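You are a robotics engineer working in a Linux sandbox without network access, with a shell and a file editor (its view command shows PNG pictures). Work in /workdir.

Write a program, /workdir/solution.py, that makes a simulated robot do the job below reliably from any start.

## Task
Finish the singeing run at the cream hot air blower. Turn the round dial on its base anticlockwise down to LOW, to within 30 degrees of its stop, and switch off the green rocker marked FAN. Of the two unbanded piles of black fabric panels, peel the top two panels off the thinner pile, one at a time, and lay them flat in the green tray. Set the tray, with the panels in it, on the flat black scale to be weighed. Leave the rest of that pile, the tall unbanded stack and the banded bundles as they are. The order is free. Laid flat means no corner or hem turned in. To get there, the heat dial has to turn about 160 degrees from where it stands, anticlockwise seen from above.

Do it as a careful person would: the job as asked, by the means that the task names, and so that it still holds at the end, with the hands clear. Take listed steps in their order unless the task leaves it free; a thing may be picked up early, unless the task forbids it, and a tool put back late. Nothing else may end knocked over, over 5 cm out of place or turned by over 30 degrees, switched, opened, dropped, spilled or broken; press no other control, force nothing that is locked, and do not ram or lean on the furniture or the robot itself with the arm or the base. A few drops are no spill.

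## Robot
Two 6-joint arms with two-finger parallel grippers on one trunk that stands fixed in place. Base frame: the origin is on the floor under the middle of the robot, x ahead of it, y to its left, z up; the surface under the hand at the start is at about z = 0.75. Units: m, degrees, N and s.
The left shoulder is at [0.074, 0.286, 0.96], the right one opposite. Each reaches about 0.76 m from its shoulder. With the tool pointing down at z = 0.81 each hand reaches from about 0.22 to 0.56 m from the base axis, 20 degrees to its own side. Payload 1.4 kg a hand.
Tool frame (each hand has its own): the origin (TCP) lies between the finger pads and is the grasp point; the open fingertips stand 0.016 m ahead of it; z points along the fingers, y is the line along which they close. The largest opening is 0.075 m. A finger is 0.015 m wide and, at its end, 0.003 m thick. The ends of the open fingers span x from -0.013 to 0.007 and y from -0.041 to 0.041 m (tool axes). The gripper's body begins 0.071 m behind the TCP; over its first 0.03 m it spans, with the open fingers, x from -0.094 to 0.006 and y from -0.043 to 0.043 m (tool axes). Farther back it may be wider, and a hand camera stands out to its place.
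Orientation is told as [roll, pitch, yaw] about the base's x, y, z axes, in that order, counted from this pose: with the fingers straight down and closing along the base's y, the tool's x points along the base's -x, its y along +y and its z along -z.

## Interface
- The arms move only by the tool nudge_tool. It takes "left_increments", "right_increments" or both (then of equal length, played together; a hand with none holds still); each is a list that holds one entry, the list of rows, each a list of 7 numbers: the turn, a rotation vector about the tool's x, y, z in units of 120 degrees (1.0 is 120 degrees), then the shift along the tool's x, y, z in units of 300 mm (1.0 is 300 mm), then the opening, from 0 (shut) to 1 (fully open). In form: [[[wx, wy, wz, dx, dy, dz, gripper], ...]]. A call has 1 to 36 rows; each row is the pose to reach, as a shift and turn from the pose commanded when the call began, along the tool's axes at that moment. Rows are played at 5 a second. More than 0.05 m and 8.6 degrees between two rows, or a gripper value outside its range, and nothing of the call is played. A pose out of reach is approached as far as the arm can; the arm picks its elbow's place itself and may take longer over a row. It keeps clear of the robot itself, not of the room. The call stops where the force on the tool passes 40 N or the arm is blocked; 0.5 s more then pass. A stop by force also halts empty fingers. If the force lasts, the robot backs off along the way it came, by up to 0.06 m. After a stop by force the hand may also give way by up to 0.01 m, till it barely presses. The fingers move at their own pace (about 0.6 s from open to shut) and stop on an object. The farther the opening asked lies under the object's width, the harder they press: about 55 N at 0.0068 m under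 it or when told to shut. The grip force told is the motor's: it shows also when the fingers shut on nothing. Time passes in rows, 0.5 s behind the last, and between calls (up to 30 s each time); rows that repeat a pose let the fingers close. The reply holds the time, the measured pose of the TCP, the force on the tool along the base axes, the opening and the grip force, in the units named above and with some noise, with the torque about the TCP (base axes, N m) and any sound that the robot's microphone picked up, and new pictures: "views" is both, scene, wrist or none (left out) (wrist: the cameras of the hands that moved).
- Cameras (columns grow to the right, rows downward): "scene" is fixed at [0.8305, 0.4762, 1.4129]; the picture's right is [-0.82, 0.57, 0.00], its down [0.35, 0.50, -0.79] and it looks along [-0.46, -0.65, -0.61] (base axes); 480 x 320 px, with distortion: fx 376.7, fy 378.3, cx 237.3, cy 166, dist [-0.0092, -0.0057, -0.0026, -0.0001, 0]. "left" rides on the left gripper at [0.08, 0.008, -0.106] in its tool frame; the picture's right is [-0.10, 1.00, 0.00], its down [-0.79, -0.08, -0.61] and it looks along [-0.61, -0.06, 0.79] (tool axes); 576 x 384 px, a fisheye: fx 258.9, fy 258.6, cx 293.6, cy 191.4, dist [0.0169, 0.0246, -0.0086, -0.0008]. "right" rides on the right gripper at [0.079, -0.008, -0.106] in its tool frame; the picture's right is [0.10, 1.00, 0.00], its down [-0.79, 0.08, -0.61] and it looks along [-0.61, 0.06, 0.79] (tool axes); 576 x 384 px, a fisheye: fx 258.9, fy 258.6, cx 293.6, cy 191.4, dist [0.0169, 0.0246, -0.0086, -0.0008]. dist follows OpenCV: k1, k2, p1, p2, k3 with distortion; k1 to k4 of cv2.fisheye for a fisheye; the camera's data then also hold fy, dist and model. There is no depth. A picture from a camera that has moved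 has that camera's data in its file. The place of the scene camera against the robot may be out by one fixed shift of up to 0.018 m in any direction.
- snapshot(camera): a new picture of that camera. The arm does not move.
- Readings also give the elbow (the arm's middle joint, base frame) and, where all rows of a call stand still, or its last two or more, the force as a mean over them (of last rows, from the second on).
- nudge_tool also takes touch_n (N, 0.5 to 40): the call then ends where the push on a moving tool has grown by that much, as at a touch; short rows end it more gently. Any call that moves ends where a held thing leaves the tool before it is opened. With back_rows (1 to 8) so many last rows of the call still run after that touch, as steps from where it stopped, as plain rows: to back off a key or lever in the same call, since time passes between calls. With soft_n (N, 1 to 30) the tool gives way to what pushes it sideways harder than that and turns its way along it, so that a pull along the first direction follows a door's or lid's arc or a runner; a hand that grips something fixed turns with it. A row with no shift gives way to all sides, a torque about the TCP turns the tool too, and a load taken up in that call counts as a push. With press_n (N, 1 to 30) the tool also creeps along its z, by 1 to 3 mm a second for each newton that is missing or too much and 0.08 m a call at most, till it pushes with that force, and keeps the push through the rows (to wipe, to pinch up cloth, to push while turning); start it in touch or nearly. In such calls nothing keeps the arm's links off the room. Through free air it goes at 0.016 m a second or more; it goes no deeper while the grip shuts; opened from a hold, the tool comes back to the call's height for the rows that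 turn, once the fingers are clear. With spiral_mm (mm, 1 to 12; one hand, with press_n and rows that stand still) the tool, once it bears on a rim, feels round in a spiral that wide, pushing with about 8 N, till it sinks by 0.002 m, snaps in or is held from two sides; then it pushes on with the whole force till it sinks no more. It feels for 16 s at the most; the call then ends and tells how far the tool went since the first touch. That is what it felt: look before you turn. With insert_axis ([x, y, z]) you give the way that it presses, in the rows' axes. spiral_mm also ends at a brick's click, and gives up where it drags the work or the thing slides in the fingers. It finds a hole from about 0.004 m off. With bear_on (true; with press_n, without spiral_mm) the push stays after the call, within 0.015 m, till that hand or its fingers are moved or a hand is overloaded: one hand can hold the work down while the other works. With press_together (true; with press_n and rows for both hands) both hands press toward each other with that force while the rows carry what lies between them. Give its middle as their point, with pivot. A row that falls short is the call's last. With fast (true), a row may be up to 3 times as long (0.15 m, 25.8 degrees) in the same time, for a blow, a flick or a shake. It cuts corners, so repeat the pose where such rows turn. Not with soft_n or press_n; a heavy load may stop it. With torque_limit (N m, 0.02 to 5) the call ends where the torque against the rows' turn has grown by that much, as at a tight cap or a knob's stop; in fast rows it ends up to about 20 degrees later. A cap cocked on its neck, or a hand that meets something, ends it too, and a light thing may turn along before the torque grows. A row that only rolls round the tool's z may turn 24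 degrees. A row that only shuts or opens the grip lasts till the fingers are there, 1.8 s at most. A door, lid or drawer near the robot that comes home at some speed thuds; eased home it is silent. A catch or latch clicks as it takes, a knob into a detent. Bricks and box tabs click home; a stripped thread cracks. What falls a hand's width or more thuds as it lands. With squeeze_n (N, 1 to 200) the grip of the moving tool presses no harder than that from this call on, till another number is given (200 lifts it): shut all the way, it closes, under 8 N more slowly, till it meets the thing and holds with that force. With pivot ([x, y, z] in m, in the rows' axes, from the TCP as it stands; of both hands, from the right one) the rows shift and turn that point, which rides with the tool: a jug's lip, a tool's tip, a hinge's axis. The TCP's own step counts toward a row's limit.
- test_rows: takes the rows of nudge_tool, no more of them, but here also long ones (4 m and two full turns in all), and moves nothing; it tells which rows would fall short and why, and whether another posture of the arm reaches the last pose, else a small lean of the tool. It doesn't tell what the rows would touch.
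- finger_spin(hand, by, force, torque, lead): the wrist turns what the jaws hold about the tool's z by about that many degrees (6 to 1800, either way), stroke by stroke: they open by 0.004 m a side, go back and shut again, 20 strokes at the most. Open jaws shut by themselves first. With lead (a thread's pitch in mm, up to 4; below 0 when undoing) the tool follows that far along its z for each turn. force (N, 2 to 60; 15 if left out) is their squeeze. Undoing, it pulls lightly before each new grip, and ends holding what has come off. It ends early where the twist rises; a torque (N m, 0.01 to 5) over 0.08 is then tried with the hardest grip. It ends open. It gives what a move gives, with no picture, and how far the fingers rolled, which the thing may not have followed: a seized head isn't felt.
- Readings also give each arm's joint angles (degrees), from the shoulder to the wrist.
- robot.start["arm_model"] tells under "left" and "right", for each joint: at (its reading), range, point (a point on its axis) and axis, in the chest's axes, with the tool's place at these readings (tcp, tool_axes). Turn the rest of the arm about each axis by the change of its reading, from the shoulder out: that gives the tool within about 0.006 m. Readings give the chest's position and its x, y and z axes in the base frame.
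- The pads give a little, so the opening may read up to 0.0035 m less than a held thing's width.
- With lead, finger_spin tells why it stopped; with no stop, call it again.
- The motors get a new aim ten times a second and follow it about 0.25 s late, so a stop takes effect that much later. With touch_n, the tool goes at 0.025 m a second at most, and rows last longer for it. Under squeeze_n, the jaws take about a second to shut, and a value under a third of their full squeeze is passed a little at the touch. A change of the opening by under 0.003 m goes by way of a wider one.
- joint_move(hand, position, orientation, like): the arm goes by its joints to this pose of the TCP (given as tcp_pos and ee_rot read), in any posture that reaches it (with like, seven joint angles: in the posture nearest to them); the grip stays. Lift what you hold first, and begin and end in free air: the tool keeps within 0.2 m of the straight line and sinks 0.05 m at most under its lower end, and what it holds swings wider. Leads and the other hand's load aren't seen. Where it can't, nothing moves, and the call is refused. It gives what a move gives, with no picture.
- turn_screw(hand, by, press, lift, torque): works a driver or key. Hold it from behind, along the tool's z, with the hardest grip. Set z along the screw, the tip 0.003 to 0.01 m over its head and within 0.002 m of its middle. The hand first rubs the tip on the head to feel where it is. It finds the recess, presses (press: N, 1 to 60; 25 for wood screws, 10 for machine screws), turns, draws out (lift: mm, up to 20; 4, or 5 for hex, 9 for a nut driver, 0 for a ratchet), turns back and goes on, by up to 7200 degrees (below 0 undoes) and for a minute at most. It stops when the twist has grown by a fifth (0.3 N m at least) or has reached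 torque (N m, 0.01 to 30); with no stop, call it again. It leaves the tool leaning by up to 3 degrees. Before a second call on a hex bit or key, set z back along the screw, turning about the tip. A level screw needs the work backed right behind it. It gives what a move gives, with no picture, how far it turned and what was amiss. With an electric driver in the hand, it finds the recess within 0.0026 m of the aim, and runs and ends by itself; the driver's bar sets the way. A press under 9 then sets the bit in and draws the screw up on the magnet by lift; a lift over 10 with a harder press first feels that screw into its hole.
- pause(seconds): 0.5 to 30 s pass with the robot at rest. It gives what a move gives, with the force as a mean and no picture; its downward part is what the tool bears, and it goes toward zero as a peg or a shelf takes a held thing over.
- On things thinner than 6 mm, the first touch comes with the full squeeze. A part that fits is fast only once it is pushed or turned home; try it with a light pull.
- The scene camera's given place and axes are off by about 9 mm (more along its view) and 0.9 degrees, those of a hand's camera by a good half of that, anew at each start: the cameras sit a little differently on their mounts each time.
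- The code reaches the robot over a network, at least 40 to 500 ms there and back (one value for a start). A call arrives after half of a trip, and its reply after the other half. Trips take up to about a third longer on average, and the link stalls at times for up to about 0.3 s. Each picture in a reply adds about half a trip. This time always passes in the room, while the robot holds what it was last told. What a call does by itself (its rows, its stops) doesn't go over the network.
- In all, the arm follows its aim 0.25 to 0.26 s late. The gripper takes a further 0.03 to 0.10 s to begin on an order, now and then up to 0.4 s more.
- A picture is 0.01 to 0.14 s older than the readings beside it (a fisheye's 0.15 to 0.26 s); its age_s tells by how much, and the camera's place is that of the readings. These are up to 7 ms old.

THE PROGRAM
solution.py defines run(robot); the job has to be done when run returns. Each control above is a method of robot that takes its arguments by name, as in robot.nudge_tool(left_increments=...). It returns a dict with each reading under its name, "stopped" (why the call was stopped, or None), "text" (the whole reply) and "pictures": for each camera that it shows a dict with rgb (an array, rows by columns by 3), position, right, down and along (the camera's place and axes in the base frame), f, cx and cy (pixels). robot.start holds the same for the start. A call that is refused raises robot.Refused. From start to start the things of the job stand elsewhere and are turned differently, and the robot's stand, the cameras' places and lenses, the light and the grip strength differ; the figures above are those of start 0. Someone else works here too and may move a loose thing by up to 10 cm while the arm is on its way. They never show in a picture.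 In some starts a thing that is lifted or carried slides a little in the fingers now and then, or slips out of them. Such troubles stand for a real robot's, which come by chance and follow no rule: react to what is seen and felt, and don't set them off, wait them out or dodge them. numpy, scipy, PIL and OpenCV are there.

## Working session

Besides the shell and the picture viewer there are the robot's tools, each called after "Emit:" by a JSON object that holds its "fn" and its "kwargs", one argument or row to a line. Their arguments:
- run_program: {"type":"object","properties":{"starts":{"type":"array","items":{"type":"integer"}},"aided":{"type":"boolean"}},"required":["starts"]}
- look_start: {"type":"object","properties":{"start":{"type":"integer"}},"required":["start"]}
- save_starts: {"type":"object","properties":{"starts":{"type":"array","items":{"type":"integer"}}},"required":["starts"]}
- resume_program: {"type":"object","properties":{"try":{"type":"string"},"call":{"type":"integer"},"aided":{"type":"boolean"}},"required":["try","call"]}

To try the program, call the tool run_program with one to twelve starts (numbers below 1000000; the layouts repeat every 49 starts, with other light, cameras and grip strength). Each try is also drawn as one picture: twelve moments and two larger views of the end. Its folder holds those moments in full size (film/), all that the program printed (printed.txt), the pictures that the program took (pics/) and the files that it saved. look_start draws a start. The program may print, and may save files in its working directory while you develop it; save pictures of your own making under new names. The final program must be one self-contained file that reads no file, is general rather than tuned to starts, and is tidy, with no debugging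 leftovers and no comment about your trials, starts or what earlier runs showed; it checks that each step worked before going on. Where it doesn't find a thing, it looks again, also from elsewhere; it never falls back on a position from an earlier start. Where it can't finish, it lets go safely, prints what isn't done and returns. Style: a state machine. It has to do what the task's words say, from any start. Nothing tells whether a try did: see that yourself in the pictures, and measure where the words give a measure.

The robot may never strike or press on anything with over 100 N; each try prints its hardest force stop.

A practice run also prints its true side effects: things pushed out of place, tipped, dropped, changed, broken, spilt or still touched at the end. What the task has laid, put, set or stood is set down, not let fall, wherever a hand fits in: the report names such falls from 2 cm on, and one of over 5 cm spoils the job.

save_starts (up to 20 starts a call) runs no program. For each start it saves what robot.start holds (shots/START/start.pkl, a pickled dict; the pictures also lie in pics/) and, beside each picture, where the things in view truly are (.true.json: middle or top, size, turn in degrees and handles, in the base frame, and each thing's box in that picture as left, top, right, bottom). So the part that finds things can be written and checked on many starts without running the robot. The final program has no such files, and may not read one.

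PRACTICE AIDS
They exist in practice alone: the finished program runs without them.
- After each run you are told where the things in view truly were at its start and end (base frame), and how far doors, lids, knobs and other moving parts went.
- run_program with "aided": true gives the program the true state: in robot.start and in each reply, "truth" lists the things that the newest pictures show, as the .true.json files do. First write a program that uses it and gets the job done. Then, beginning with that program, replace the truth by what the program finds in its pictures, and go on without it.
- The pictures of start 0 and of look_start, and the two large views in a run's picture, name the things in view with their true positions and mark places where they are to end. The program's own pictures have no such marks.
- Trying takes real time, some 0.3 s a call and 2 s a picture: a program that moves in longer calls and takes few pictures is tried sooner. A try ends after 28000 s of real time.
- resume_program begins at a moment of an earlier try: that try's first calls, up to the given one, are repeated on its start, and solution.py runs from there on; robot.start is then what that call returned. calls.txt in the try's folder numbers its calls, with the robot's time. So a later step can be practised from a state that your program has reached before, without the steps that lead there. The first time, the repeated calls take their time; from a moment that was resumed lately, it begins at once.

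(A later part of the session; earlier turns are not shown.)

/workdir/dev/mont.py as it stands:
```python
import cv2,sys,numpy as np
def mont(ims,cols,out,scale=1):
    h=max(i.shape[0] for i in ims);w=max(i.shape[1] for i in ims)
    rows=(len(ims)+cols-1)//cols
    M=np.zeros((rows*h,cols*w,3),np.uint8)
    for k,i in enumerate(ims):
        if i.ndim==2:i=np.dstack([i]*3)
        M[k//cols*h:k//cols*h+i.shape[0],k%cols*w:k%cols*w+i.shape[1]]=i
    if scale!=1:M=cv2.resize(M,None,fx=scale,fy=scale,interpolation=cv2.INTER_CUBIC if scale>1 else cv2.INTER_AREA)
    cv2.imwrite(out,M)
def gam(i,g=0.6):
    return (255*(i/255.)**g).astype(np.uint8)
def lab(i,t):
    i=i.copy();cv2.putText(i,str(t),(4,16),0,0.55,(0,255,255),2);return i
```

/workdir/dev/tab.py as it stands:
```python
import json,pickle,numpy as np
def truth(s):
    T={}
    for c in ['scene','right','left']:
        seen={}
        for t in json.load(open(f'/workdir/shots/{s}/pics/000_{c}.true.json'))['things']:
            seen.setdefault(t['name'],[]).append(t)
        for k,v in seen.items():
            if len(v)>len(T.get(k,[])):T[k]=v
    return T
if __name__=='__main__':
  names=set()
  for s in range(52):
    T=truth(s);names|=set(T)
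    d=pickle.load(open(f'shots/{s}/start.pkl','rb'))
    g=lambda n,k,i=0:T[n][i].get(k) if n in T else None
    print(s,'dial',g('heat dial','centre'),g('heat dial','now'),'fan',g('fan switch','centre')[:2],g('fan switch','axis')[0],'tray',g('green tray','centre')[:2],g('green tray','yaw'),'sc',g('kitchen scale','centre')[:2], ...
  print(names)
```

```bash
cd /workdir/dev; python3 -c "
from tab import *
from mont import *
for s in (15,30):
    T=truth(s)
    print(s)
    for k,v in T.items():
        for t in v: print('  ',{a:b for a,b in t.items() if a not in('box','own_corners','moves')})
mont([lab(gam(cv2.imread(f'../shots/{s}/pics/000_{c}.png'),.8),s) for s in (15,30) for c in ('scene','left','right')],3,'../view/a.png')
"
```

```text
15
   {'name': 'heat dial', 'centre': [0.303, -0.571, 0.797], 'handles': [[0.303, -0.571, 0.801]], 'axis': [0.0, 0.0, -1.0], 'pivot': [0.303, -0.571, 0.785], 'now': 60.0, 'shut_open': [-110.0, 110.0]}
   {'name': 'black quarter panel', 'centre': [0.531, -0.386, 0.767], 'corners': [[0.583, -0.419, 0.767], [0.512, -0.293, 0.767], [0.445, -0.343, 0.767], [0.551, -0.479, 0.767]], 'top_z': 0.767, 'lies_open': 1.0}
   {'name': 'black quarter panel', 'centre': [0.533, -0.39, 0.765], 'corners': [[0.588, -0.417, 0.765], [0.505, -0.298, 0.765], [0.443, -0.355, 0.765], [0.562, -0.48, 0.765]], 'top_z': 0.765, 'lies_open': 1.0}
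   {'name': 'done tray', 'top': [0.316, -0.279, 0.754], 'size': [0.254, 0.164], 'yaw': -26.0}
   {'name': 'green tray', 'centre': [0.316, -0.279, 0.785], 'size': [0.26, 0.17, 0.07], 'yaw': -26.0, 'tilt': 0, 'foot_top_z': [0.75, 0.82]}
   {'name': 'kitchen scale pan', 'top': [0.486, -0.133, 0.768], 'size': [0.146, 0.14], 'yaw': -135.0}
   {'name': 'fan switch', 'centre': [0.386, -0.621, 0.788], 'handles': [[0.393, -0.627, 0.791]], 'axis': [0.71, 0.71, 0.0], 'pivot': [0.386, -0.621, 0.786], 'now': 12.0, 'shut_open': [-12.0, 12.0]}
   {'name': 'kitchen scale tare button', 'centre': [0.374, -0.098, 0.769], 'handles': [[0.374, -0.098, 0.771]], 'axis': [0.0, 0.0, -1.0], 'now': -0.0, 'shut_open': [0.0, 0.002]}
   {'name': 'black collar panel', 'centre': [0.469, -0.515, 0.814], 'corners': [[0.54, -0.533, 0.814], [0.45, -0.416, 0.813], [0.376, -0.474, 0.813], [0.466, -0.593, 0.814]], 'top_z': 0.814, 'lies_open': 1.0}
   {'name': 'black collar panel', 'centre': [0.469, -0.514, 0.81], 'corners': [[0.542, -0.528, 0.81], [0.443, -0.417, 0.81], [0.374, -0.481, 0.81], [0.471, -0.593, 0.81]], 'top_z': 0.81, 'lies_open': 1.0}
   {'name': 'black collar panel', 'centre': [0.468, -0.514, 0.799], 'corners': [[0.54, -0.532, 0.799], [0.448, -0.415, 0.799], [0.375, -0.474, 0.799], [0.466, -0.592, 0.799]], 'top_z': 0.799, 'lies_open': 1.0}
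   {'name': 'black collar panel', 'centre': [0.47, -0.515, 0.812], 'corners': [[0.543, -0.528, 0.812], [0.444, -0.418, 0.812], [0.375, -0.482, 0.812], [0.474, -0.593, 0.812]], 'top_z': 0.812, 'lies_open': 1.0}
   {'name': 'black collar panel', 'centre': [0.47, -0.515, 0.808], 'corners': [[0.542, -0.533, 0.808], [0.451, -0.416, 0.808], [0.377, -0.475, 0.808], [0.468, -0.593, 0.808]], 'top_z': 0.808, 'lies_open': 1.0}
   {'name': 'black collar panel', 'centre': [0.469, -0.516, 0.805], 'corners': [[0.542, -0.532, 0.805], [0.446, -0.418, 0.804], [0.375, -0.479, 0.804], [0.47, -0.594, 0.805]], 'top_z': 0.805, 'lies_open': 1.0}
   {'name': 'black collar panel', 'centre': [0.469, -0.514, 0.797], 'corners': [[0.542, -0.528, 0.797], [0.444, -0.417, 0.797], [0.375, -0.48, 0.797], [0.472, -0.592, 0.797]], 'top_z': 0.798, 'lies_open': 1.0}
   {'name': 'black collar panel', 'centre': [0.47, -0.515, 0.803], 'corners': [[0.543, -0.53, 0.803], [0.446, -0.418, 0.803], [0.376, -0.48, 0.803], [0.472, -0.593, 0.803]], 'top_z': 0.803, 'lies_open': 1.0}
30
   {'name': 'heat dial', 'centre': [0.607, 0.267, 0.797], 'handles': [[0.607, 0.267, 0.801]], 'axis': [0.0, 0.0, -1.0], 'pivot': [0.607, 0.267, 0.785], 'now': 60.0, 'shut_open': [-110.0, 110.0]}
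   {'name': 'black quarter panel', 'centre': [0.422, 0.495, 0.767], 'corners': [[0.455, 0.548, 0.767], [0.328, 0.477, 0.767], [0.378, 0.409, 0.767], [0.515, 0.516, 0.767]], 'top_z': 0.767, 'lies_open': 1.0}
   {'name': 'black quarter panel', 'centre': [0.425, 0.498, 0.765], 'corners': [[0.452, 0.553, 0.765], [0.333, 0.47, 0.765], [0.39, 0.407, 0.765], [0.515, 0.527, 0.765]], 'top_z': 0.765, 'lies_open': 1.0}
   {'name': 'black quarter panel', 'centre': [0.424, 0.495, 0.758], 'corners': [[0.454, 0.55, 0.758], [0.331, 0.471, 0.758], [0.385, 0.407, 0.758], [0.515, 0.52, 0.758]], 'top_z': 0.758, 'lies_open': 1.0}
   {'name': 'black quarter panel', 'centre': [0.425, 0.495, 0.751], 'corners': [[0.456, 0.548, 0.751], [0.331, 0.473, 0.751], [0.384, 0.407, 0.751], [0.517, 0.518, 0.751]], 'top_z': 0.751, 'lies_open': 1.0}
   {'name': 'black quarter panel', 'centre': [0.425, 0.5, 0.753], 'corners': [[0.453, 0.555, 0.753], [0.332, 0.474, 0.753], [0.387, 0.411, 0.753], [0.515, 0.527, 0.753]], 'top_z': 0.753, 'lies_open': 1.0}
   {'name': 'done tray', 'top': [0.378, 0.194, 0.754], 'size': [0.254, 0.164], 'yaw': -24.0}
   {'name': 'green tray', 'centre': [0.378, 0.194, 0.785], 'size': [0.26, 0.17, 0.07], 'yaw': -24.0, 'tilt': 0, 'foot_top_z': [0.75, 0.82]}
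   {'name': 'kitchen scale pan', 'top': [0.168, 0.451, 0.768], 'size': [0.146, 0.14], 'yaw': -45.0}
   {'name': 'fan switch', 'centre': [0.657, 0.351, 0.788], 'handles': [[0.663, 0.357, 0.791]], 'axis': [-0.71, 0.71, 0.0], 'pivot': [0.656, 0.351, 0.786], 'now': 12.0, 'shut_open': [-12.0, 12.0]}
   {'name': 'kitchen scale', 'centre': [0.156, 0.438, 0.759], 'size': [0.17, 0.22, 0.018], 'yaw': -45.0, 'tilt': 0, 'foot_top_z': [0.75, 0.768]}
   {'name': 'banded black bundle', 'centre': [0.32, 0.599, 0.788], 'size': [0.11, 0.173, 0.077], 'yaw': -45.0, 'tilt': 0, 'foot_top_z': [0.75, 0.827]}
   {'name': 'black collar panel', 'centre': [0.55, 0.433, 0.814], 'corners': [[0.569, 0.505, 0.814], [0.451, 0.414, 0.813], [0.51, 0.341, 0.813], [0.628, 0.431, 0.814]], 'top_z': 0.814, 'lies_open': 1.0}
   {'name': 'black collar panel', 'centre': [0.551, 0.435, 0.812], 'corners': [[0.564, 0.508, 0.812], [0.454, 0.409, 0.812], [0.518, 0.34, 0.812], [0.629, 0.438, 0.812]], 'top_z': 0.812, 'lies_open': 1.0}
   {'name': 'black collar panel', 'centre': [0.55, 0.434, 0.81], 'corners': [[0.564, 0.506, 0.81], [0.453, 0.408, 0.81], [0.516, 0.339, 0.81], [0.628, 0.436, 0.81]], 'top_z': 0.81, 'lies_open': 1.0}
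   {'name': 'black collar panel', 'centre': [0.55, 0.435, 0.808], 'corners': [[0.569, 0.506, 0.808], [0.452, 0.415, 0.808], [0.51, 0.342, 0.808], [0.628, 0.432, 0.808]], 'top_z': 0.808, 'lies_open': 1.0}
```

View /workdir/view/a.png

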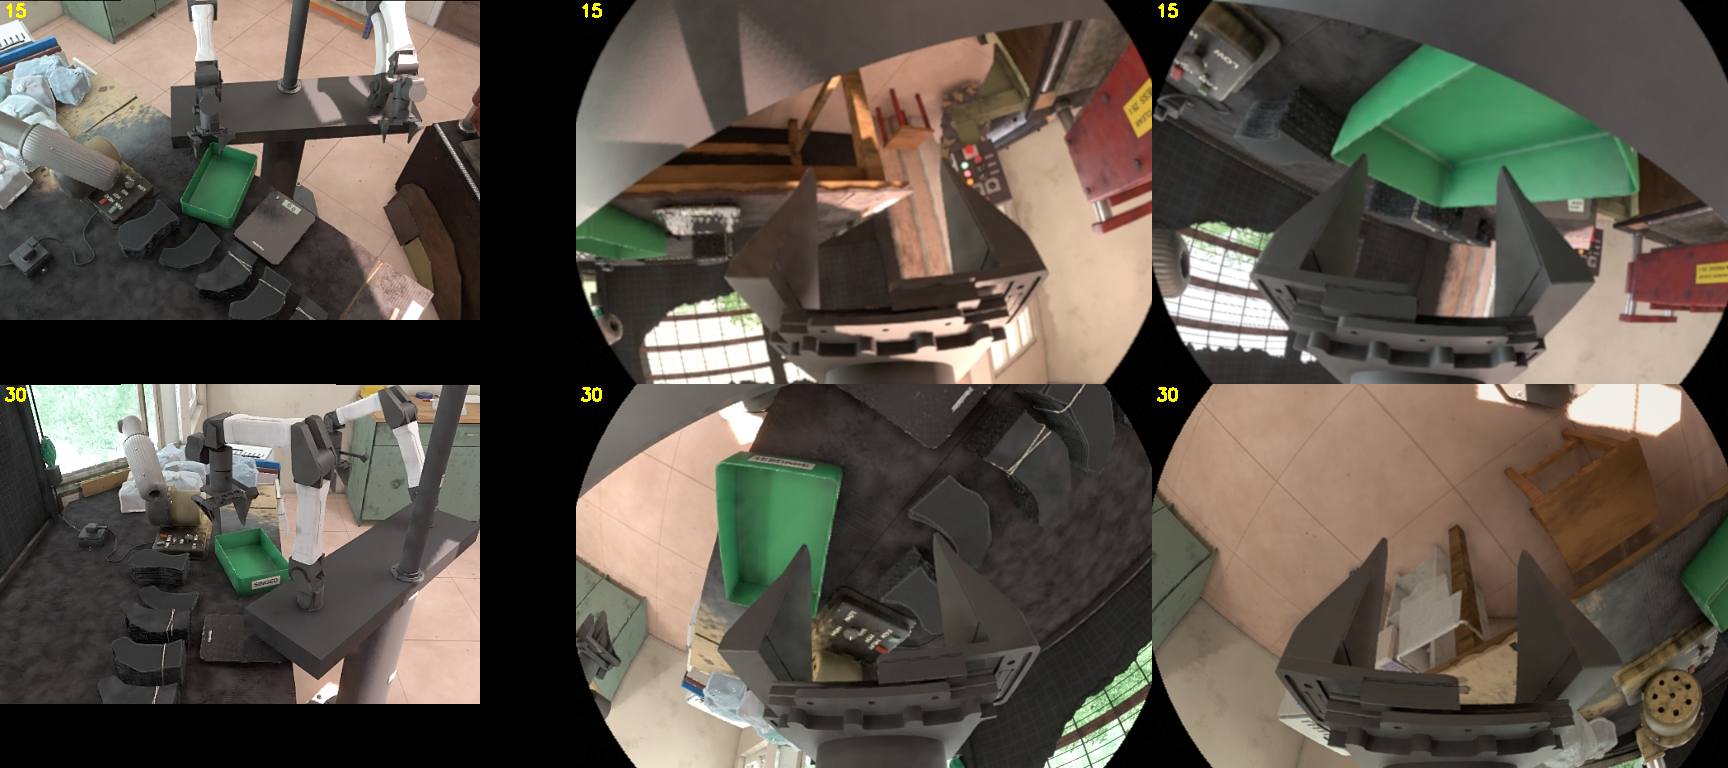

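```bash
cd /workdir/dev; python3 -c "
import pickle,numpy as np
for s in list(range(0,16))+[30,49,50]:
    d=pickle.load(open(f'../shots/{s}/start.pkl','rb'))
    p=d['pictures']['left']
    print(s,d['left_tcp_pos'],d['left_ee_rot'],d['right_tcp_pos'],d['right_ee_rot'],d['chest position'],p['f'],p['rgb'].shape[:2],d['pictures']['scene']['f'],d['pictures']['scene']['rgb'].shape[:2])
" | sed 's/, /,/g'
cat > kin.py <<'E'
import numpy as np,pickle
from scipy.spatial.transform import Rotation as Rot
def rot(axis,deg):
    return Rot.from_rotvec(np.asarray(axis,float)*np.radians(deg)).as_matrix()
def chain(m,q):
    R=np.eye(3);t=np.zeros(3);P=[];A=[]
    for i in range(7):
        a=np.array(m['axis'][i]);p=np.array(m['point'][i])
        P.append(R@p+t);A.append(R@a)
        if not a.any():continue
        r=rot(a/np.linalg.norm(a),q[i]-m['at'][i])
        t=R@(p-r@p)+t;R=R@r
    return np.array(P),np.array(A),R@m['tcp']+t,R@np.array(m['tool_axes']).T
if __name__=='__main__':
  np.set_printoptions(precision=4,suppress=True)
  for s in (0,15):
    d=pickle.load(open(f'../shots/{s}/start.pkl','rb'))
    for h in('left','right'):
        P,A,t,R=chain(d['arm_model'][h],[0,0,0,90,0,90,0])
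        print(h);print(np.hstack([P,A]));print(t,R.T.round(3).tolist())
E
python3 kin.py
```

```text
0 [0.2694,0.0517,1.0195] [-0.1,-0.5,-0.1] [0.2844,-0.2734,1.0185] [0.5,-0.3,-0.1] [0.0,-0.0002,0.96] 258.9 (384,576) 376.7 (320,480)
1 [0.2522,0.1032,1.0186] [-0.2,0.4,0.0] [0.2417,-0.486,1.0208] [-0.6,0.2,-0.1] [-0.0001,-0.0,0.9598] 258.9 (384,576) 409.8 (320,480)
2 [0.3059,0.2983,1.0192] [-0.2,-0.1,-0.6] [0.2227,-0.5077,1.0183] [-0.8,0.1,-0.2] [-0.0001,0.0002,0.96] 258.9 (384,576) 377.1 (320,480)
3 [0.3062,0.2978,1.0187] [-0.3,-0.2,-0.5] [0.2981,-0.2566,1.0181] [0.4,0.3,-0.1] [0.0001,0.0001,0.9599] 258.9 (384,576) 432.0 (320,480)
4 [0.2561,0.0917,1.0187] [-0.6,0.0,-0.2] [0.2409,-0.4842,1.0176] [-0.4,0.0,-0.2] [-0.0001,0.0001,0.96] 258.9 (384,576) 398.9 (320,480)
5 [0.2634,0.0742,1.0193] [0.1,-0.4,-0.2] [0.2777,-0.1849,1.0191] [0.5,-0.1,-0.2] [-0.0,-0.0001,0.9599] 258.9 (384,576) 430.7 (320,480)
6 [0.2894,0.168,1.019] [0.3,-0.3,-0.2] [0.2504,-0.1077,1.0193] [0.8,-0.3,0.1] [0.0001,-0.0001,0.96] 258.9 (384,576) 413.5 (320,480)
7 [0.2654,0.0594,1.02] [-0.7,0.0,-0.2] [0.2235,-0.4977,1.0194] [-0.7,-0.1,0.0] [-0.0001,-0.0,0.9597] 258.9 (384,576) 352.3 (320,480)
8 [0.2952,0.1534,1.019] [-0.5,0.0,-0.1] [0.2787,-0.4387,1.0164] [-0.7,0.2,-0.1] [-0.0,-0.0001,0.9601] 258.9 (384,576) 432.0 (320,480)
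9 [0.2675,0.0579,1.0191] [0.2,-0.3,-0.2] [0.2322,-0.4934,1.0208] [-0.5,0.2,-0.1] [0.0,-0.0,0.9602] 258.9 (384,576) 410.1 (320,480)
10 [0.2612,0.0714,1.0191] [0.2,0.7,-0.2] [0.2326,-0.4938,1.0173] [-0.7,0.2,-0.3] [0.0001,-0.0,0.96] 258.9 (384,576) 383.9 (320,480)
11 [0.3059,0.2978,1.0182] [-0.4,0.0,-0.6] [0.3018,-0.2532,1.0188] [0.5,0.0,0.0] [0.0,-0.0001,0.9599] 258.9 (384,576) 414.9 (320,480)
12 [0.2546,0.0929,1.0185] [0.2,0.7,-0.2] [0.2392,-0.4877,1.0168] [-0.6,0.2,-0.2] [0.0002,0.0001,0.9599] 258.9 (384,576) 384.4 (320,480)
13 [0.2481,0.1107,1.0182] [0.5,0.6,-0.3] [0.2593,-0.4688,1.0167] [-0.7,0.1,-0.3] [-0.0002,-0.0001,0.9599] 258.9 (384,576) 426.7 (320,480)
14 [0.3082,0.2978,1.018] [-0.4,-0.5,-0.4] [0.2934,-0.2628,1.0183] [0.4,-0.1,0.0] [0.0001,0.0001,0.9599] 258.9 (384,576) 395.1 (320,480)
15 [0.2416,0.3137,0.8743] [13.8,-37.1,-21.0] [0.2406,-0.312,0.8732] [-12.7,-37.3,20.7] [-0.0,0.0,0.96] 258.9 (384,576) 432.0 (320,480)
30 [0.286,0.3589,1.0182] [0.3,0.1,-0.5] [0.3994,-0.3028,0.8851] [-0.4,-0.6,0.0] [-0.0,-0.0,0.96] 258.9 (384,576) 432.0 (320,480)
49 [0.2683,0.0465,1.0198] [-0.7,-0.1,-0.1] [0.2125,-0.5137,1.0186] [-0.7,0.1,0.0] [0.0,0.0001,0.9599] 258.9 (384,576) 377.6 (320,480)
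50 [0.2656,0.0661,1.019] [0.2,-0.3,-0.2] [0.2405,-0.4851,1.0181] [-0.5,0.3,-0.1] [0.0002,-0.0001,0.9601] 258.9 (384,576) 327.1 (320,480)
left
[[ 0.06    0.3    -0.0409  0.      0.     -1.    ]
 [ 0.08    0.2999  0.     -0.0001  1.      0.    ]
 [ 0.08    0.2999  0.      0.      0.      0.    ]
 [ 0.08    0.3     0.264  -0.0001  1.     -0.    ]
 [ 0.325   0.2999  0.324  -0.0001  1.      0.    ]
 [ 0.399   0.3     0.3635  0.     -0.0001  1.    ]
 [ 0.4343  0.3     0.324  -1.     -0.0001 -0.    ]]
[0.5653 0.3001 0.28  ] [[0.0, 0.0, -1.0], [-0.0, 1.0, 0.0], [1.0, 0.0, 0.0]]
right
[[ 0.06   -0.3    -0.0409  0.      0.      1.    ]
 [ 0.08   -0.3     0.     -0.0001  1.      0.    ]
 [ 0.08   -0.3     0.      0.      0.      0.    ]
 [ 0.08   -0.2999  0.264  -0.0001  1.      0.    ]
 [ 0.325  -0.2999  0.324  -0.0001  1.     -0.    ]
 [ 0.3991 -0.3     0.3634 -0.0001 -0.     -1.    ]
 [ 0.4343 -0.2999  0.324   1.      0.0001 -0.0002]]
[ 0.5653 -0.3     0.28  ] [[-0.0, 0.0, -1.0], [-0.0, 1.0, 0.0], [1.0, 0.0, -0.0]]
left
[[ 0.06    0.3    -0.0409  0.      0.     -1.    ]
 [ 0.08    0.3    -0.      0.      1.      0.    ]
 [ 0.08    0.3    -0.      0.      0.      0.    ]
 [ 0.08    0.3     0.264   0.      1.      0.    ]
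 [ 0.325   0.2999  0.3241  0.      1.      0.    ]
 [ 0.399   0.3     0.3636  0.     -0.      1.    ]
 [ 0.4343  0.3     0.3241 -1.      0.     -0.    ]]
[0.5652 0.3    0.2801] [[0.0, 0.0, -1.0], [-0.0, 1.0, 0.0], [1.0, -0.0, 0.0]]
right
[[ 0.06   -0.3    -0.0409  0.      0.      1.    ]
 [ 0.08   -0.3     0.      0.      1.      0.    ]
 [ 0.08   -0.3     0.      0.      0.      0.    ]
 [ 0.08   -0.2999  0.264   0.      1.      0.    ]
 [ 0.325  -0.3     0.324   0.      1.      0.    ]
 [ 0.3991 -0.3     0.3635 -0.     -0.0001 -1.    ]
 [ 0.4343 -0.3     0.324   1.     -0.     -0.    ]]
[ 0.5653 -0.3     0.28  ] [[-0.0, -0.0, -1.0], [0.0, 1.0, -0.0], [1.0, -0.0, -0.0]]
```

```bash
cd /workdir/dev; python3 -c "
from tab import *
seen={}
for s in range(60):
    if s in(15,30):continue
    T=truth(s)
    o=np.array(T['heat dial'][0]['centre'])*[1,1,0]
    for k,v in T.items():
        if k in('green tray','done tray','black collar panel','banded black panel'):continue
        for t in v:
            c=np.array(t.get('centre',t.get('top')))-o
            key=(k,tuple((c*30).round()))
            if key in seen:continue
            seen[key]=1
            print(s,k,c.round(3),{a:b for a,b in t.items() if a not in('name','box','own_corners','corners','moves','centre','handles','pivot')})
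from mont import *
mont([lab(gam(cv2.imread(f'../shots/{s}/pics/000_scene.png'),.7),s) for s in (17,18,19,20,24,27)],3,'../view/a.png',1.3)
"
```

```text
0 heat dial [0.    0.    0.797] {'axis': [0.0, 0.0, -1.0], 'now': 60.0, 'shut_open': [-110.0, 110.0]}
0 black quarter panel [0.031 0.292 0.767] {'top_z': 0.767, 'lies_open': 1.0}
0 kitchen scale pan [-0.18   0.44   0.768] {'top': [0.438, 0.15, 0.768], 'size': [0.146, 0.14], 'yaw': -90.0}
0 fan switch [0.094 0.024 0.788] {'axis': [0.0, 1.0, 0.0], 'now': 12.0, 'shut_open': [-12.0, 12.0]}
0 kitchen scale tare button [-0.284  0.385  0.769] {'axis': [0.0, 0.0, -1.0], 'now': -0.0, 'shut_open': [0.0, 0.002]}
0 kitchen scale [-0.198  0.44   0.759] {'size': [0.17, 0.22, 0.018], 'yaw': -90.0, 'tilt': 0, 'foot_top_z': [0.75, 0.768]}
0 banded black bundle [0.032 0.437 0.788] {'size': [0.11, 0.173, 0.077], 'yaw': -90.0, 'tilt': 0, 'foot_top_z': [0.75, 0.827]}
1 bag of panels [-0.162 -0.539  0.785] {'top_z': 0.828}
1 empty plastic bag [-0.353 -0.46   0.636] {'top_z': 0.694, 'lies_open': 0.24}
2 white rubber band [-0.013  0.563  0.786] {'top_z': 0.825}
8 rubber band [-0.056 -0.467  0.751] {'top_z': 0.753}
17 bag of panels [-0.037 -0.583  0.801] {'top_z': 0.877}
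19 hot air blower [ 0.065 -0.078  0.91 ] {'size': [0.293, 0.26, 0.32], 'yaw': -90.0, 'tilt': 0, 'foot_top_z': [0.75, 1.07]}
21 blower head [ 0.151 -0.084  1.063] {'axis': [-0.92, -0.38, 0.0], 'now': 0.1, 'shut_open': [-12.0, 20.0]}
21 heater switch [ 0.093 -0.022  0.788] {'axis': [0.0, 1.0, 0.0], 'now': -12.0, 'shut_open': [-12.0, 12.0]}
```

View /workdir/view/a.png

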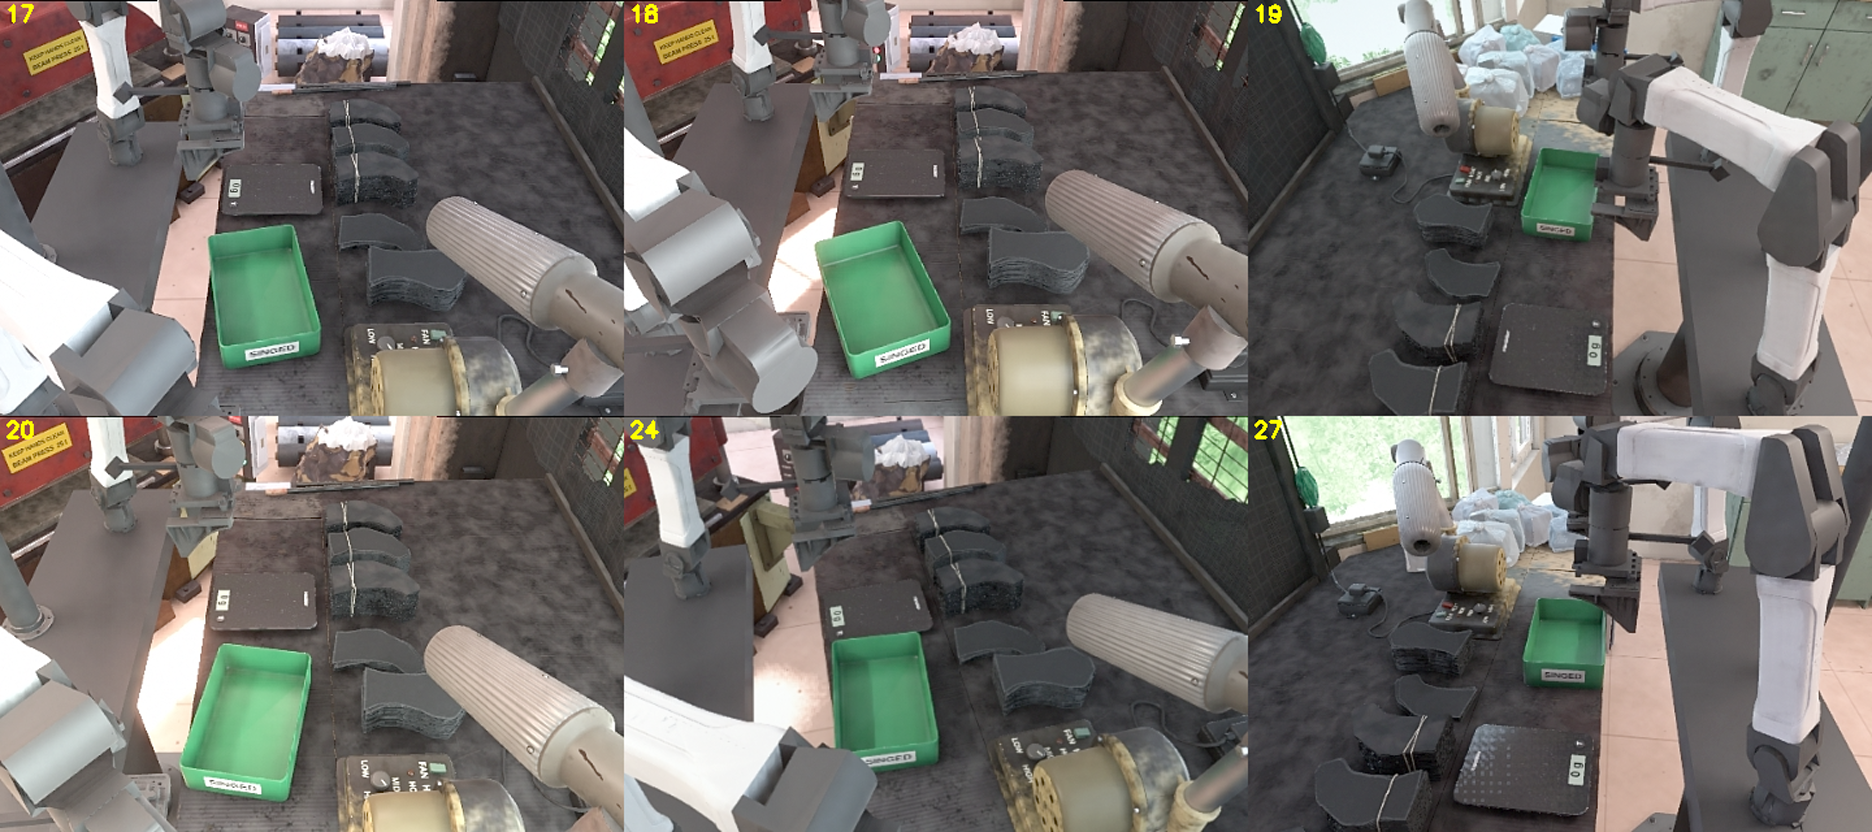

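```bash
cd /workdir/dev; cat > base.py <<'E'
import pickle
import cv2
import numpy as np
from scipy.spatial.transform import Rotation

np.set_printoptions(precision=4, suppress=True, linewidth=200)
DOWN = np.diag([-1.0, 1.0, -1.0])


def turn(axis, degrees):
    return Rotation.from_euler(axis, degrees, degrees=True).as_matrix()


def pose(rotation=np.eye(3), position=(0, 0, 0)):
    out = np.eye(4)
    out[:3, :3], out[:3, 3] = rotation, position
    return out


def attitude(heading=0, lean=0, roll=0):
    return turn('z', heading) @ turn('y', -lean) @ DOWN @ turn('z', roll)


def rotvec(rotation):
    return Rotation.from_matrix(rotation[:3, :3]).as_rotvec()


def between(a, b, share):
    step = Rotation.from_rotvec(rotvec(a[:3, :3].T @ b[:3, :3]) * share).as_matrix()
    return pose(a[:3, :3] @ step, a[:3, 3] + share * (b[:3, 3] - a[:3, 3]))


def ik(side, T):
    """-> (q1, q2, q3, q4, q5, q6) in the right arm's signs, stretch"""
    x, y, z = T[:3, :3].T
    w = T[:3, 3] - 0.1663 * z - 0.044 * x - np.array([0.06, 0.3 if side == 'left' else -0.3, 0.96])
    q1 = np.arctan2(w[1], w[0])
    out = np.array([np.cos(q1), np.sin(q1), 0])
    across = np.array([-out[1], out[0], 0])
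    pitch = np.arctan2(-z[2], z @ out)
    q5 = -np.arcsin(z @ across)
    up5 = np.sin(pitch) * out + np.array([0, 0, np.cos(pitch)])
    q6 = np.arctan2(y @ up5, -x @ up5)
    r = w @ out - 0.02 - 0.074 * np.cos(pitch)
    h = w[2] + 0.074 * np.sin(pitch)
    d = np.hypot(r, h)
    a, b = 0.264, np.hypot(0.245, 0.06)
    inner = np.arccos(np.clip((a * a + b * b - d * d) / (2 * a * b), -1, 1))
    q3 = inner - np.arctan2(0.06, 0.245)
    q2 = np.pi / 2 - np.arctan2(h, r) - np.arccos(np.clip((a * a + d * d - b * b) / (2 * a * d), -1, 1))
    q4 = pitch - q2 + (q3 - np.pi / 2)
    return np.degrees([q1, q2, np.pi - q3, q4, q5 + np.pi / 2, q6]), d


class Rig:
    def __init__(self, robot):
        self.robot = robot
        self.last = robot.start
        self.aim = {s: self.read(s) for s in ('left', 'right')}
        self.grip = {s: min(1.0, self.last[s + '_finger_gap'] / 0.0745) for s in ('left', 'right')}
        self.log = []

    def read(self, side):
        return pose(turn('xyz', self.last[side + '_ee_rot']) @ DOWN, self.last[side + '_tcp_pos'])

    def rows(self, side, poses, grips):
        inv = np.linalg.inv(self.aim[side])
        out = []
        for T, g in zip(poses, grips):
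            D = inv @ T
            out.append([*(np.degrees(rotvec(D)) / 120), *(D[:3, 3] / 0.3), g])
        return [[[float(v) for v in r] for r in out]]

    def play(self, side, poses, grips=None, **kw):
        if grips is None:
            grips = [self.grip[side]] * len(poses)
        for k in range(0, len(poses), 36):
            P, G = poses[k:k + 36], grips[k:k + 36]
            self.last = self.robot.nudge_tool(**{side + '_increments': self.rows(side, P, G)}, **kw)
            self.aim[side] = P[-1]
            self.grip[side] = G[-1]
            if self.last['stopped'] or 'press_n' in kw or 'soft_n' in kw:
                self.aim[side] = self.read(side)
            if self.last['stopped']:
                print('   stopped:', self.last['stopped'])
                break
        return self.last

    def go(self, side, *targets, grip=None, step=0.035, hold=0, **kw):
        poses, at = [], self.aim[side]
        for T in targets:
            n = max(1, int(np.ceil(max(np.linalg.norm(T[:3, 3] - at[:3, 3]) / step, np.degrees(np.linalg.norm(rotvec(at[:3, :3].T @ T[:3, :3]))) / 8))))
            poses += [between(at, T, (k + 1) / n) for k in range(n)]
            at = T
        poses += [at] * hold
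        return self.play(side, poses, None if grip is None else [grip] * len(poses), **kw)

    def say(self, side, tag=''):
        L = self.last
        E = self.read(side)
        print(f"{tag} t={L['time_s']} pos={L[side + '_tcp_pos']} err_mm={((E[:3, 3] - self.aim[side][:3, 3]) * 1000).round(1)} "
              f"err_deg={np.degrees(rotvec(E[:3, :3] @ self.aim[side][:3, :3].T)).round(1)} F={L[side + '_force']} M={L[side + '_ft_torque']} gap={L[side + '_finger_gap']} g={L[side + '_grasp_force']}")

    def snap(self, cam, tag=''):
        r = self.robot.snapshot(camera=cam)
        self.log.append(dict(tag=tag, cam=cam, reply=r))
        return r

    def save(self):
        pickle.dump(self.log, open('log.pkl', 'wb'))


def thing(reply, name):
    return [t for t in reply.get('truth', []) if t['name'] == name]
E
python3 -c "
from base import *
for s in (0,15):
  d=pickle.load(open(f'../shots/{s}/start.pkl','rb'))
  for h in('left','right'):
    T=pose(turn('xyz',d[h+'_ee_rot'])@DOWN,d[h+'_tcp_pos'])
    print(ik(h,T),d[h+'_joint angles'])
"
cat > ex1.py <<'E'
def run(robot):
    g = Rig(robot)
    print(type(robot.start['truth']), len(robot.start['truth']))
    print(robot.test_rows(right_increments=[[[0,0,0,-2,0,0,1]]]))
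    def look(s, p, *att):
        T = pose(attitude(*att), p)
        print(ik(s, T))
        g.go(s, T, hold=2); g.say(s)
        return g.snap(s)
    r = look('right', [.45, -.28, 1.08], 0, 25)
    print({k: v for k, v in r.items() if k not in ('pictures', 'truth', 'text')})
    look('right', [.45, -.15, 1.08], 25, 25)
    look('left', [.45, .15, 1.08], -20, 25)
    look('left', [.56, .08, .95], -25, 25)
    look('left', [.60, .03, .86], -20, 30)
    look('left', [.46, .15, .95], 0, 0)
    look('left', [.3, .3, 1.02], 0, 0)
    look('right', [.55, -.27, .95], 0, 25)
    look('right', [.59, -.27, .88], 0, 25)
    look('right', [.60, -.28, .85], 0, 25)
    g.snap('scene')
    g.go('right', g.aim['right'], grip=0.4, hold=3); g.snap('right')
    g.go('right', g.aim['right'], grip=0.0, hold=3); g.snap('right')
    g.go('right', g.aim['right'], grip=1.0, hold=3)
    look('right', [.5, -.28, .95], 0, 60)
    look('right', [.5, -.1, .95], -20, 60)
    g.save()
E
cat base.py ex1.py > ../solution.py
```

```text
(array([-44.5573,  18.9911,  73.2103,  87.3717,  89.7212, -44.4558]), np.float64(0.4483496967180734)) [44.6, 19.0, 0.0, 73.2, 87.4, 90.3, 44.5]
(array([ 5.3543, -0.3353, 96.1145, 83.8747, 89.5308,  5.4544]), np.float64(0.38864119754298765)) [5.4, -0.3, 0.0, 96.1, 83.9, 89.6, 5.5]
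(array([ -0.5238, -51.6879, 163.8118,  28.6534,  88.9376,  16.2039]), np.float64(0.1338735944738222)) [0.6, -51.7, 0.0, 163.8, 28.7, 91.1, -16.2]
(array([ -0.0941, -51.919 , 163.9973,  28.8192,  89.7512, -16.4037]), np.float64(0.13306933335547497)) [0.0, -51.9, 0.0, 164.0, 28.8, 89.8, -16.3]
```

Emit:
{"fn": "run_program", "kwargs": {
  "starts": [0],
  "aided": true
}}

```text
start 0: the program ran to its end; ended at 44 s after 31 calls; force stops 0; side effects: none; picture: runs/004_start0/film.png
truly, at the start (base frame, m): heat dial middle [0.618, -0.29, 0.797], turned to 60.0 degrees (shut -110.0, open 110.0); black quarter panel middle [0.649, 0.002, 0.767], its own corners [[0.569, 0.055, 0.767], [0.557, -0.028, 0.767], [0.728, -0.049, 0.767], [0.709, 0.016, 0.767]], 100% lying open; done tray top [0.4, -0.248, 0.754], turned -4.0 degrees; black quarter panel middle [0.652, 0.001, 0.765], its own corners [[0.568, 0.046, 0.765], [0.564, -0.038, 0.765], [0.737, -0.042, 0.765], [0.711, 0.021, 0.765]], 100% lying open; green tray middle [0.4, -0.248, 0.785], turned -4.0 degrees; kitchen scale pan top [0.438, 0.15, 0.768], turned -90.0 degrees; fan switch middle [0.712, -0.266, 0.788], turned to 12.0 degrees (shut -12.0, open 12.0); kitchen scale tare button middle [0.334, 0.095, 0.769], slid to -0.0 (shut 0.0, open 0.002); kitchen scale middle [0.42, 0.15, 0.759], turned -90.0 degrees; banded black bundle middle [0.65, 0.147, 0.788], turned -90.0 degrees
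truly, at the end (base frame, m): heat dial middle [0.618, -0.29, 0.797], turned to 60.0 degrees (shut -110.0, open 110.0); black quarter panel middle [0.649, 0.002, 0.767], its own corners [[0.569, 0.055, 0.767], [0.557, -0.028, 0.767], [0.728, -0.049, 0.767], [0.709, 0.016, 0.767]], 100% lying open; done tray top [0.4, -0.248, 0.754], turned -4.0 degrees; black quarter panel middle [0.652, 0.001, 0.765], its own corners [[0.568, 0.046, 0.765], [0.564, -0.038, 0.765], [0.737, -0.042, 0.765], [0.711, 0.021, 0.765]], 100% lying open; green tray middle [0.4, -0.248, 0.785], turned -4.0 degrees; kitchen scale pan top [0.438, 0.15, 0.768], turned -90.0 degrees; fan switch middle [0.712, -0.266, 0.788], turned to 12.0 degrees (shut -12.0, open 12.0); black collar panel middle [0.695, -0.133, 0.814], its own corners [[0.612, -0.076, 0.813], [0.601, -0.17, 0.813], [0.748, -0.19, 0.814], [0.759, -0.095, 0.814]], 100% lying open; black collar panel middle [0.695, -0.132, 0.81], its own corners [[0.609, -0.082, 0.81], [0.604, -0.175, 0.81], [0.752, -0.186, 0.81], [0.757, -0.091, 0.81]], 100% lying open; black collar panel middle [0.697, -0.132, 0.812], its own corners [[0.61, -0.082, 0.812], [0.606, -0.176, 0.812], [0.754, -0.185, 0.812], [0.758, -0.09, 0.812]], 100% lying open; black collar panel middle [0.696, -0.132, 0.808], its own corners [[0.613, -0.076, 0.808], [0.603, -0.169, 0.808], [0.75, -0.189, 0.808], [0.76, -0.094, 0.808]], 100% lying open; black collar panel middle [0.698, -0.132, 0.806], its own corners [[0.616, -0.074, 0.806], [0.603, -0.167, 0.806], [0.75, -0.19, 0.806], [0.762, -0.096, 0.806]], 100% lying open; black collar panel middle [0.697, -0.133, 0.805], its own corners [[0.611, -0.08, 0.804], [0.604, -0.174, 0.804], [0.752, -0.188, 0.805], [0.759, -0.093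, 0.805]], 100% lying open; black collar panel middle [0.697, -0.132, 0.803], its own corners [[0.611, -0.08, 0.803], [0.605, -0.174, 0.803], [0.753, -0.186, 0.803], [0.759, -0.091, 0.803]], 100% lying open; black collar panel middle [0.694, -0.132, 0.799], its own corners [[0.611, -0.077, 0.799], [0.601, -0.17, 0.799], [0.748, -0.189, 0.799], [0.758, -0.094, 0.799]], 100% lying open; black collar panel middle [0.697, -0.133, 0.801], its own corners [[0.613, -0.079, 0.801], [0.604, -0.172, 0.801], [0.752, -0.189, 0.801], [0.76, -0.094, 0.801]], 100% lying open
truly, parts that move: heat dial turns from -110 (shut) to 110 (open) degrees: 60 at the start, 60 to 60 on the way, 60 at the end; fan switch turns from -12 (shut) to 12 (open) degrees: 12 at the start, 12 to 12 on the way, 12 at the end; kitchen scale tare button slides from 0 (shut) to 2 (open) mm: -0 at the start, -0 to -0 on the way, -0 at the end; blower head turns from -12 (shut) to 20 (open) degrees: 0.1 at the start, 0.1 to 0.1 on the way, 0.1 at the end; heater switch turns from -12 (shut) to 12 (open) degrees: -12 at the start, -12 to -12 on the way, -12 at the end
] F=[-4.4, -1.5, -5.1] M=[0.02, -0.08, 0.0] gap=0.0748 g=0.0
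(array([-21.1189,  25.3861,  50.5146,  79.1035,  89.5271,  -1.0141]), np.float64(0.4899274450508269))
 t=8.9 pos=[0.4475, 0.1506, 1.0809] err_mm=[-2.5  0.6  0.9] err_deg=[0.3 0.  0.3] F=[-8.7, 3.1, -6.5] M=[0.01, -0.06, 0.04] gap=0.0748 g=0.0
(array([-23.6758,  64.0214,  13.7608,  77.2237,  90.5596,   1.2002]), np.float64(0.5168172620663105))
 t=12.1 pos=[0.5602, 0.0831, 0.954] err_mm=[0.2 3.1 4. ] err_deg=[-0.  -0.5  0.7] F=[-7.4, 3.0, 0.2] M=[-0.04, -0.06, 0.05] gap=0.0748 g=0.1
(array([-27.0929,  75.4632,  13.7608,  60.9662,  86.4603,  -6.1505]), np.float64(0.5188351669661344))
 t=14.6 pos=[0.5963, 0.0354, 0.8734] err_mm=[-3.7  5.4 13.4] err_deg=[-0.2 -0.2 -0.8] F=[2.4, -1.6, 0.0] M=[-0.01, 0.1, -0.02] gap=0.0748 g=0.0
(array([-18.6669,  50.7684,  38.4511,  90.7804,  90.    , -18.6669]), np.float64(0.5043093836111208))
 t=17.4 pos=[0.4738, 0.1422, 0.9429] err_mm=[13.8 -7.8 -7.1] err_deg=[-0.1 -3.3 -2.6] F=[8.1, -3.4, 2.1] M=[-0.02, -0.06, -0.03] gap=0.0748 g=0.0
(array([ 0.    ,  3.1362, 92.2596, 84.6042, 90.    ,  0.    ]), np.float64(0.3998450825007106))
 t=20.7 pos=[0.3148, 0.3023, 1.0085] err_mm=[ 14.8   2.3 -11.5] err_deg=[ 0.2 -2.8 -2.2] F=[2.7, -0.5, 0.8] M=[0.05, -0.01, 0.03] gap=0.0748 g=0.0
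(array([ 3.7347, 36.6358, 63.8157, 54.5952, 91.5774,  3.3856]), np.float64(0.46779418483874735))
 t=23.9 pos=[0.5456, -0.2687, 0.951] err_mm=[-4.4  1.3  1. ] err_deg=[-0.   0.4  0.4] F=[-5.9, 0.3, -2.4] M=[0.05, 0.05, 0.07] gap=0.0748 g=0.0
(array([ 3.4364, 48.4957, 59.4812, 47.0626, 91.4516,  3.1151]), np.float64(0.4757141231959949))
 t=26.5 pos=[0.5873, -0.268, 0.8841] err_mm=[-2.7  2.   4.1] err_deg=[ 0.1 -0.2  0.2] F=[-6.4, 0.3, -1.0] M=[0.02, 0.06, 0.04] gap=0.0748 g=0.0
(array([ 2.2475, 52.3177, 59.4163, 43.2829, 90.9496,  2.0371]), np.float64(0.47582746680183896))
 t=28.6 pos=[0.5955, -0.279, 0.851] err_mm=[-4.5  1.   1. ] err_deg=[-0.3  0.5 -0.1] F=[-7.1, 0.2, -1.0] M=[0.0, 0.06, -0.01] gap=0.0748 g=0.2
(array([  3.599 ,   2.2372, 128.7722, -10.9604,  93.1163,   1.8013]), np.float64(0.27750939066880614))
 t=39.6 pos=[0.5005, -0.2804, 0.9482] err_mm=[ 0.5 -0.4 -1.8] err_deg=[ 0.1  0.6 -0.3] F=[3.2, -0.2, 0.5] M=[0.05, 0.06, 0.01] gap=0.0751 g=0.1
(array([ 36.6131,  21.2033, 101.3619,  13.8095, 136.3117,  37.1864]), np.float64(0.37268681373524076))
 t=42.7 pos=[0.4987, -0.1004, 0.9516] err_mm=[-1.3 -0.4  1.6] err_deg=[ 0.4 -0.   0.3] F=[-3.0, -3.5, -0.7] M=[0.02, 0.0, 0.03] gap=0.0751 g=0.0
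```

```bash
cd /workdir/runs/004_start0; ls . pics | tr '\n' ' ' | cut -c1-900; head -c 2200 printed.txt; cd ../../dev; python3 -c "
from mont import *
import pickle
L=pickle.load(open('../runs/004_start0/log.pkl','rb'))
I=[lab(gam(e['reply']['pictures'][e['cam']]['rgb'][...,::-1],.8),k) for k,e in enumerate(L)]
mont(I[:6]+I[7:10],3,'../view/a.png');mont(I[10:],3,'../view/b.png')
"
```

```text
.: calls.txt film film.png log.pkl pics printed.txt solution.py  pics: 000_left.json 000_left.png 000_right.json 000_right.png 000_scene.json 000_scene.png 003_right.json 003_right.png 006_right.json 006_right.png 008_left.json 008_left.png 011_left.json 011_left.png 013_left.json 013_left.png 016_left.json 016_left.png 018_left.json 018_left.png 021_right.json 021_right.png 023_right.json 023_right.png 025_right.json 025_right.png 027_scene.json 027_scene.png 029_right.json 029_right.png 031_right.json 031_right.png 035_right.json 035_right.png 038_right.json 038_right.png 
<class 'list'> 10
{'stopped': None, 'text': 'right hand would fall short: row 1 (row 1: joint 4 at its end (1 is at the shoulder); short by 0.501 m and 0.0 degrees; no clear posture reaches the last pose from here)', 'right hand would fall short': 'row 1 (row 1: joint 4 at its end (1 is at the shoulder); short by 0.501 m and 0.0 degrees; no clear posture reaches the last pose from here)', 'truth': [{'name': 'heat dial', 'centre': [0.618, -0.29, 0.797], 'handles': [[0.618, -0.29, 0.801]], 'moves': 'turns', 'axis': [0.0, 0.0, -1.0], 'pivot': [0.618, -0.29, 0.785], 'now': 60.0, 'shut_open': [-110.0, 110.0]}, {'name': 'black quarter panel', 'centre': [0.649, 0.002, 0.767], 'corners': [[0.709, 0.016, 0.767], [0.569, 0.055, 0.767], [0.557, -0.028, 0.767], [0.728, -0.049, 0.767]], 'top_z': 0.767, 'own_corners': [[0.569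, 0.055, 0.767], [0.557, -0.028, 0.767], [0.728, -0.049, 0.767], [0.709, 0.016, 0.767]], 'lies_open': 1.0}, {'name': 'done tray', 'top': [0.4, -0.248, 0.754], 'size': [0.254, 0.164], 'yaw': -4.0}, {'name': 'black quarter panel', 'centre': [0.652, 0.001, 0.765], 'corners': [[0.711, 0.021, 0.765], [0.568, 0.046, 0.765], [0.564, -0.038, 0.765], [0.737, -0.042, 0.765]], 'top_z': 0.765, 'own_corners': [[0.568, 0.046, 0.765], [0.564, -0.038, 0.765], [0.737, -0.042, 0.765], [0.711, 0.021, 0.765]], 'lies_open': 1.0}, {'name': 'green tray', 'centre': [0.4, -0.248, 0.785], 'size': [0.26, 0.17, 0.07], 'yaw': -4.0, 'tilt': 0, 'foot_top_z': [0.75, 0.82]}, {'name': 'kitchen scale pan', 'top': [0.438, 0.15, 0.768], 'size': [0.146, 0.14], 'yaw': -90.0}, {'name': 'fan switch', 'centre': [0.712, -0.266, 0.788], 'handles': [[0.721, -0.266, 0.791]], 'moves': 'turns', 'axis': [0.0, 1.0, 0.0], 'pivot': [0.712, -0.266, 0.786], 'now': 12.0, 'shut_open': [-12.0, 12.0]}, {'name': 'kitchen scale tare button', 'centre': [0.334, 0.095, 0.769], 'handles': [[0.334, 0.095, 0.771]], 'moves': 'slides', 'axis': [0.0, 0.0, -1.0], 'now': -0.0, 'shut_open': [0.0, 0.002]}, {'name': 'kitchen scale', 'centre': [0.42, 0.15, 0.759], 'size': [0.17, 0.22, 0.018], 'yaw': -90.0, 'tilt': 0, 'foot_top_z': [0.75, 0.768]}, {'name': 'banded black bundle', 'centre': [0.65, 0.147, 0.788], 'size': [0.11, 0.17
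```

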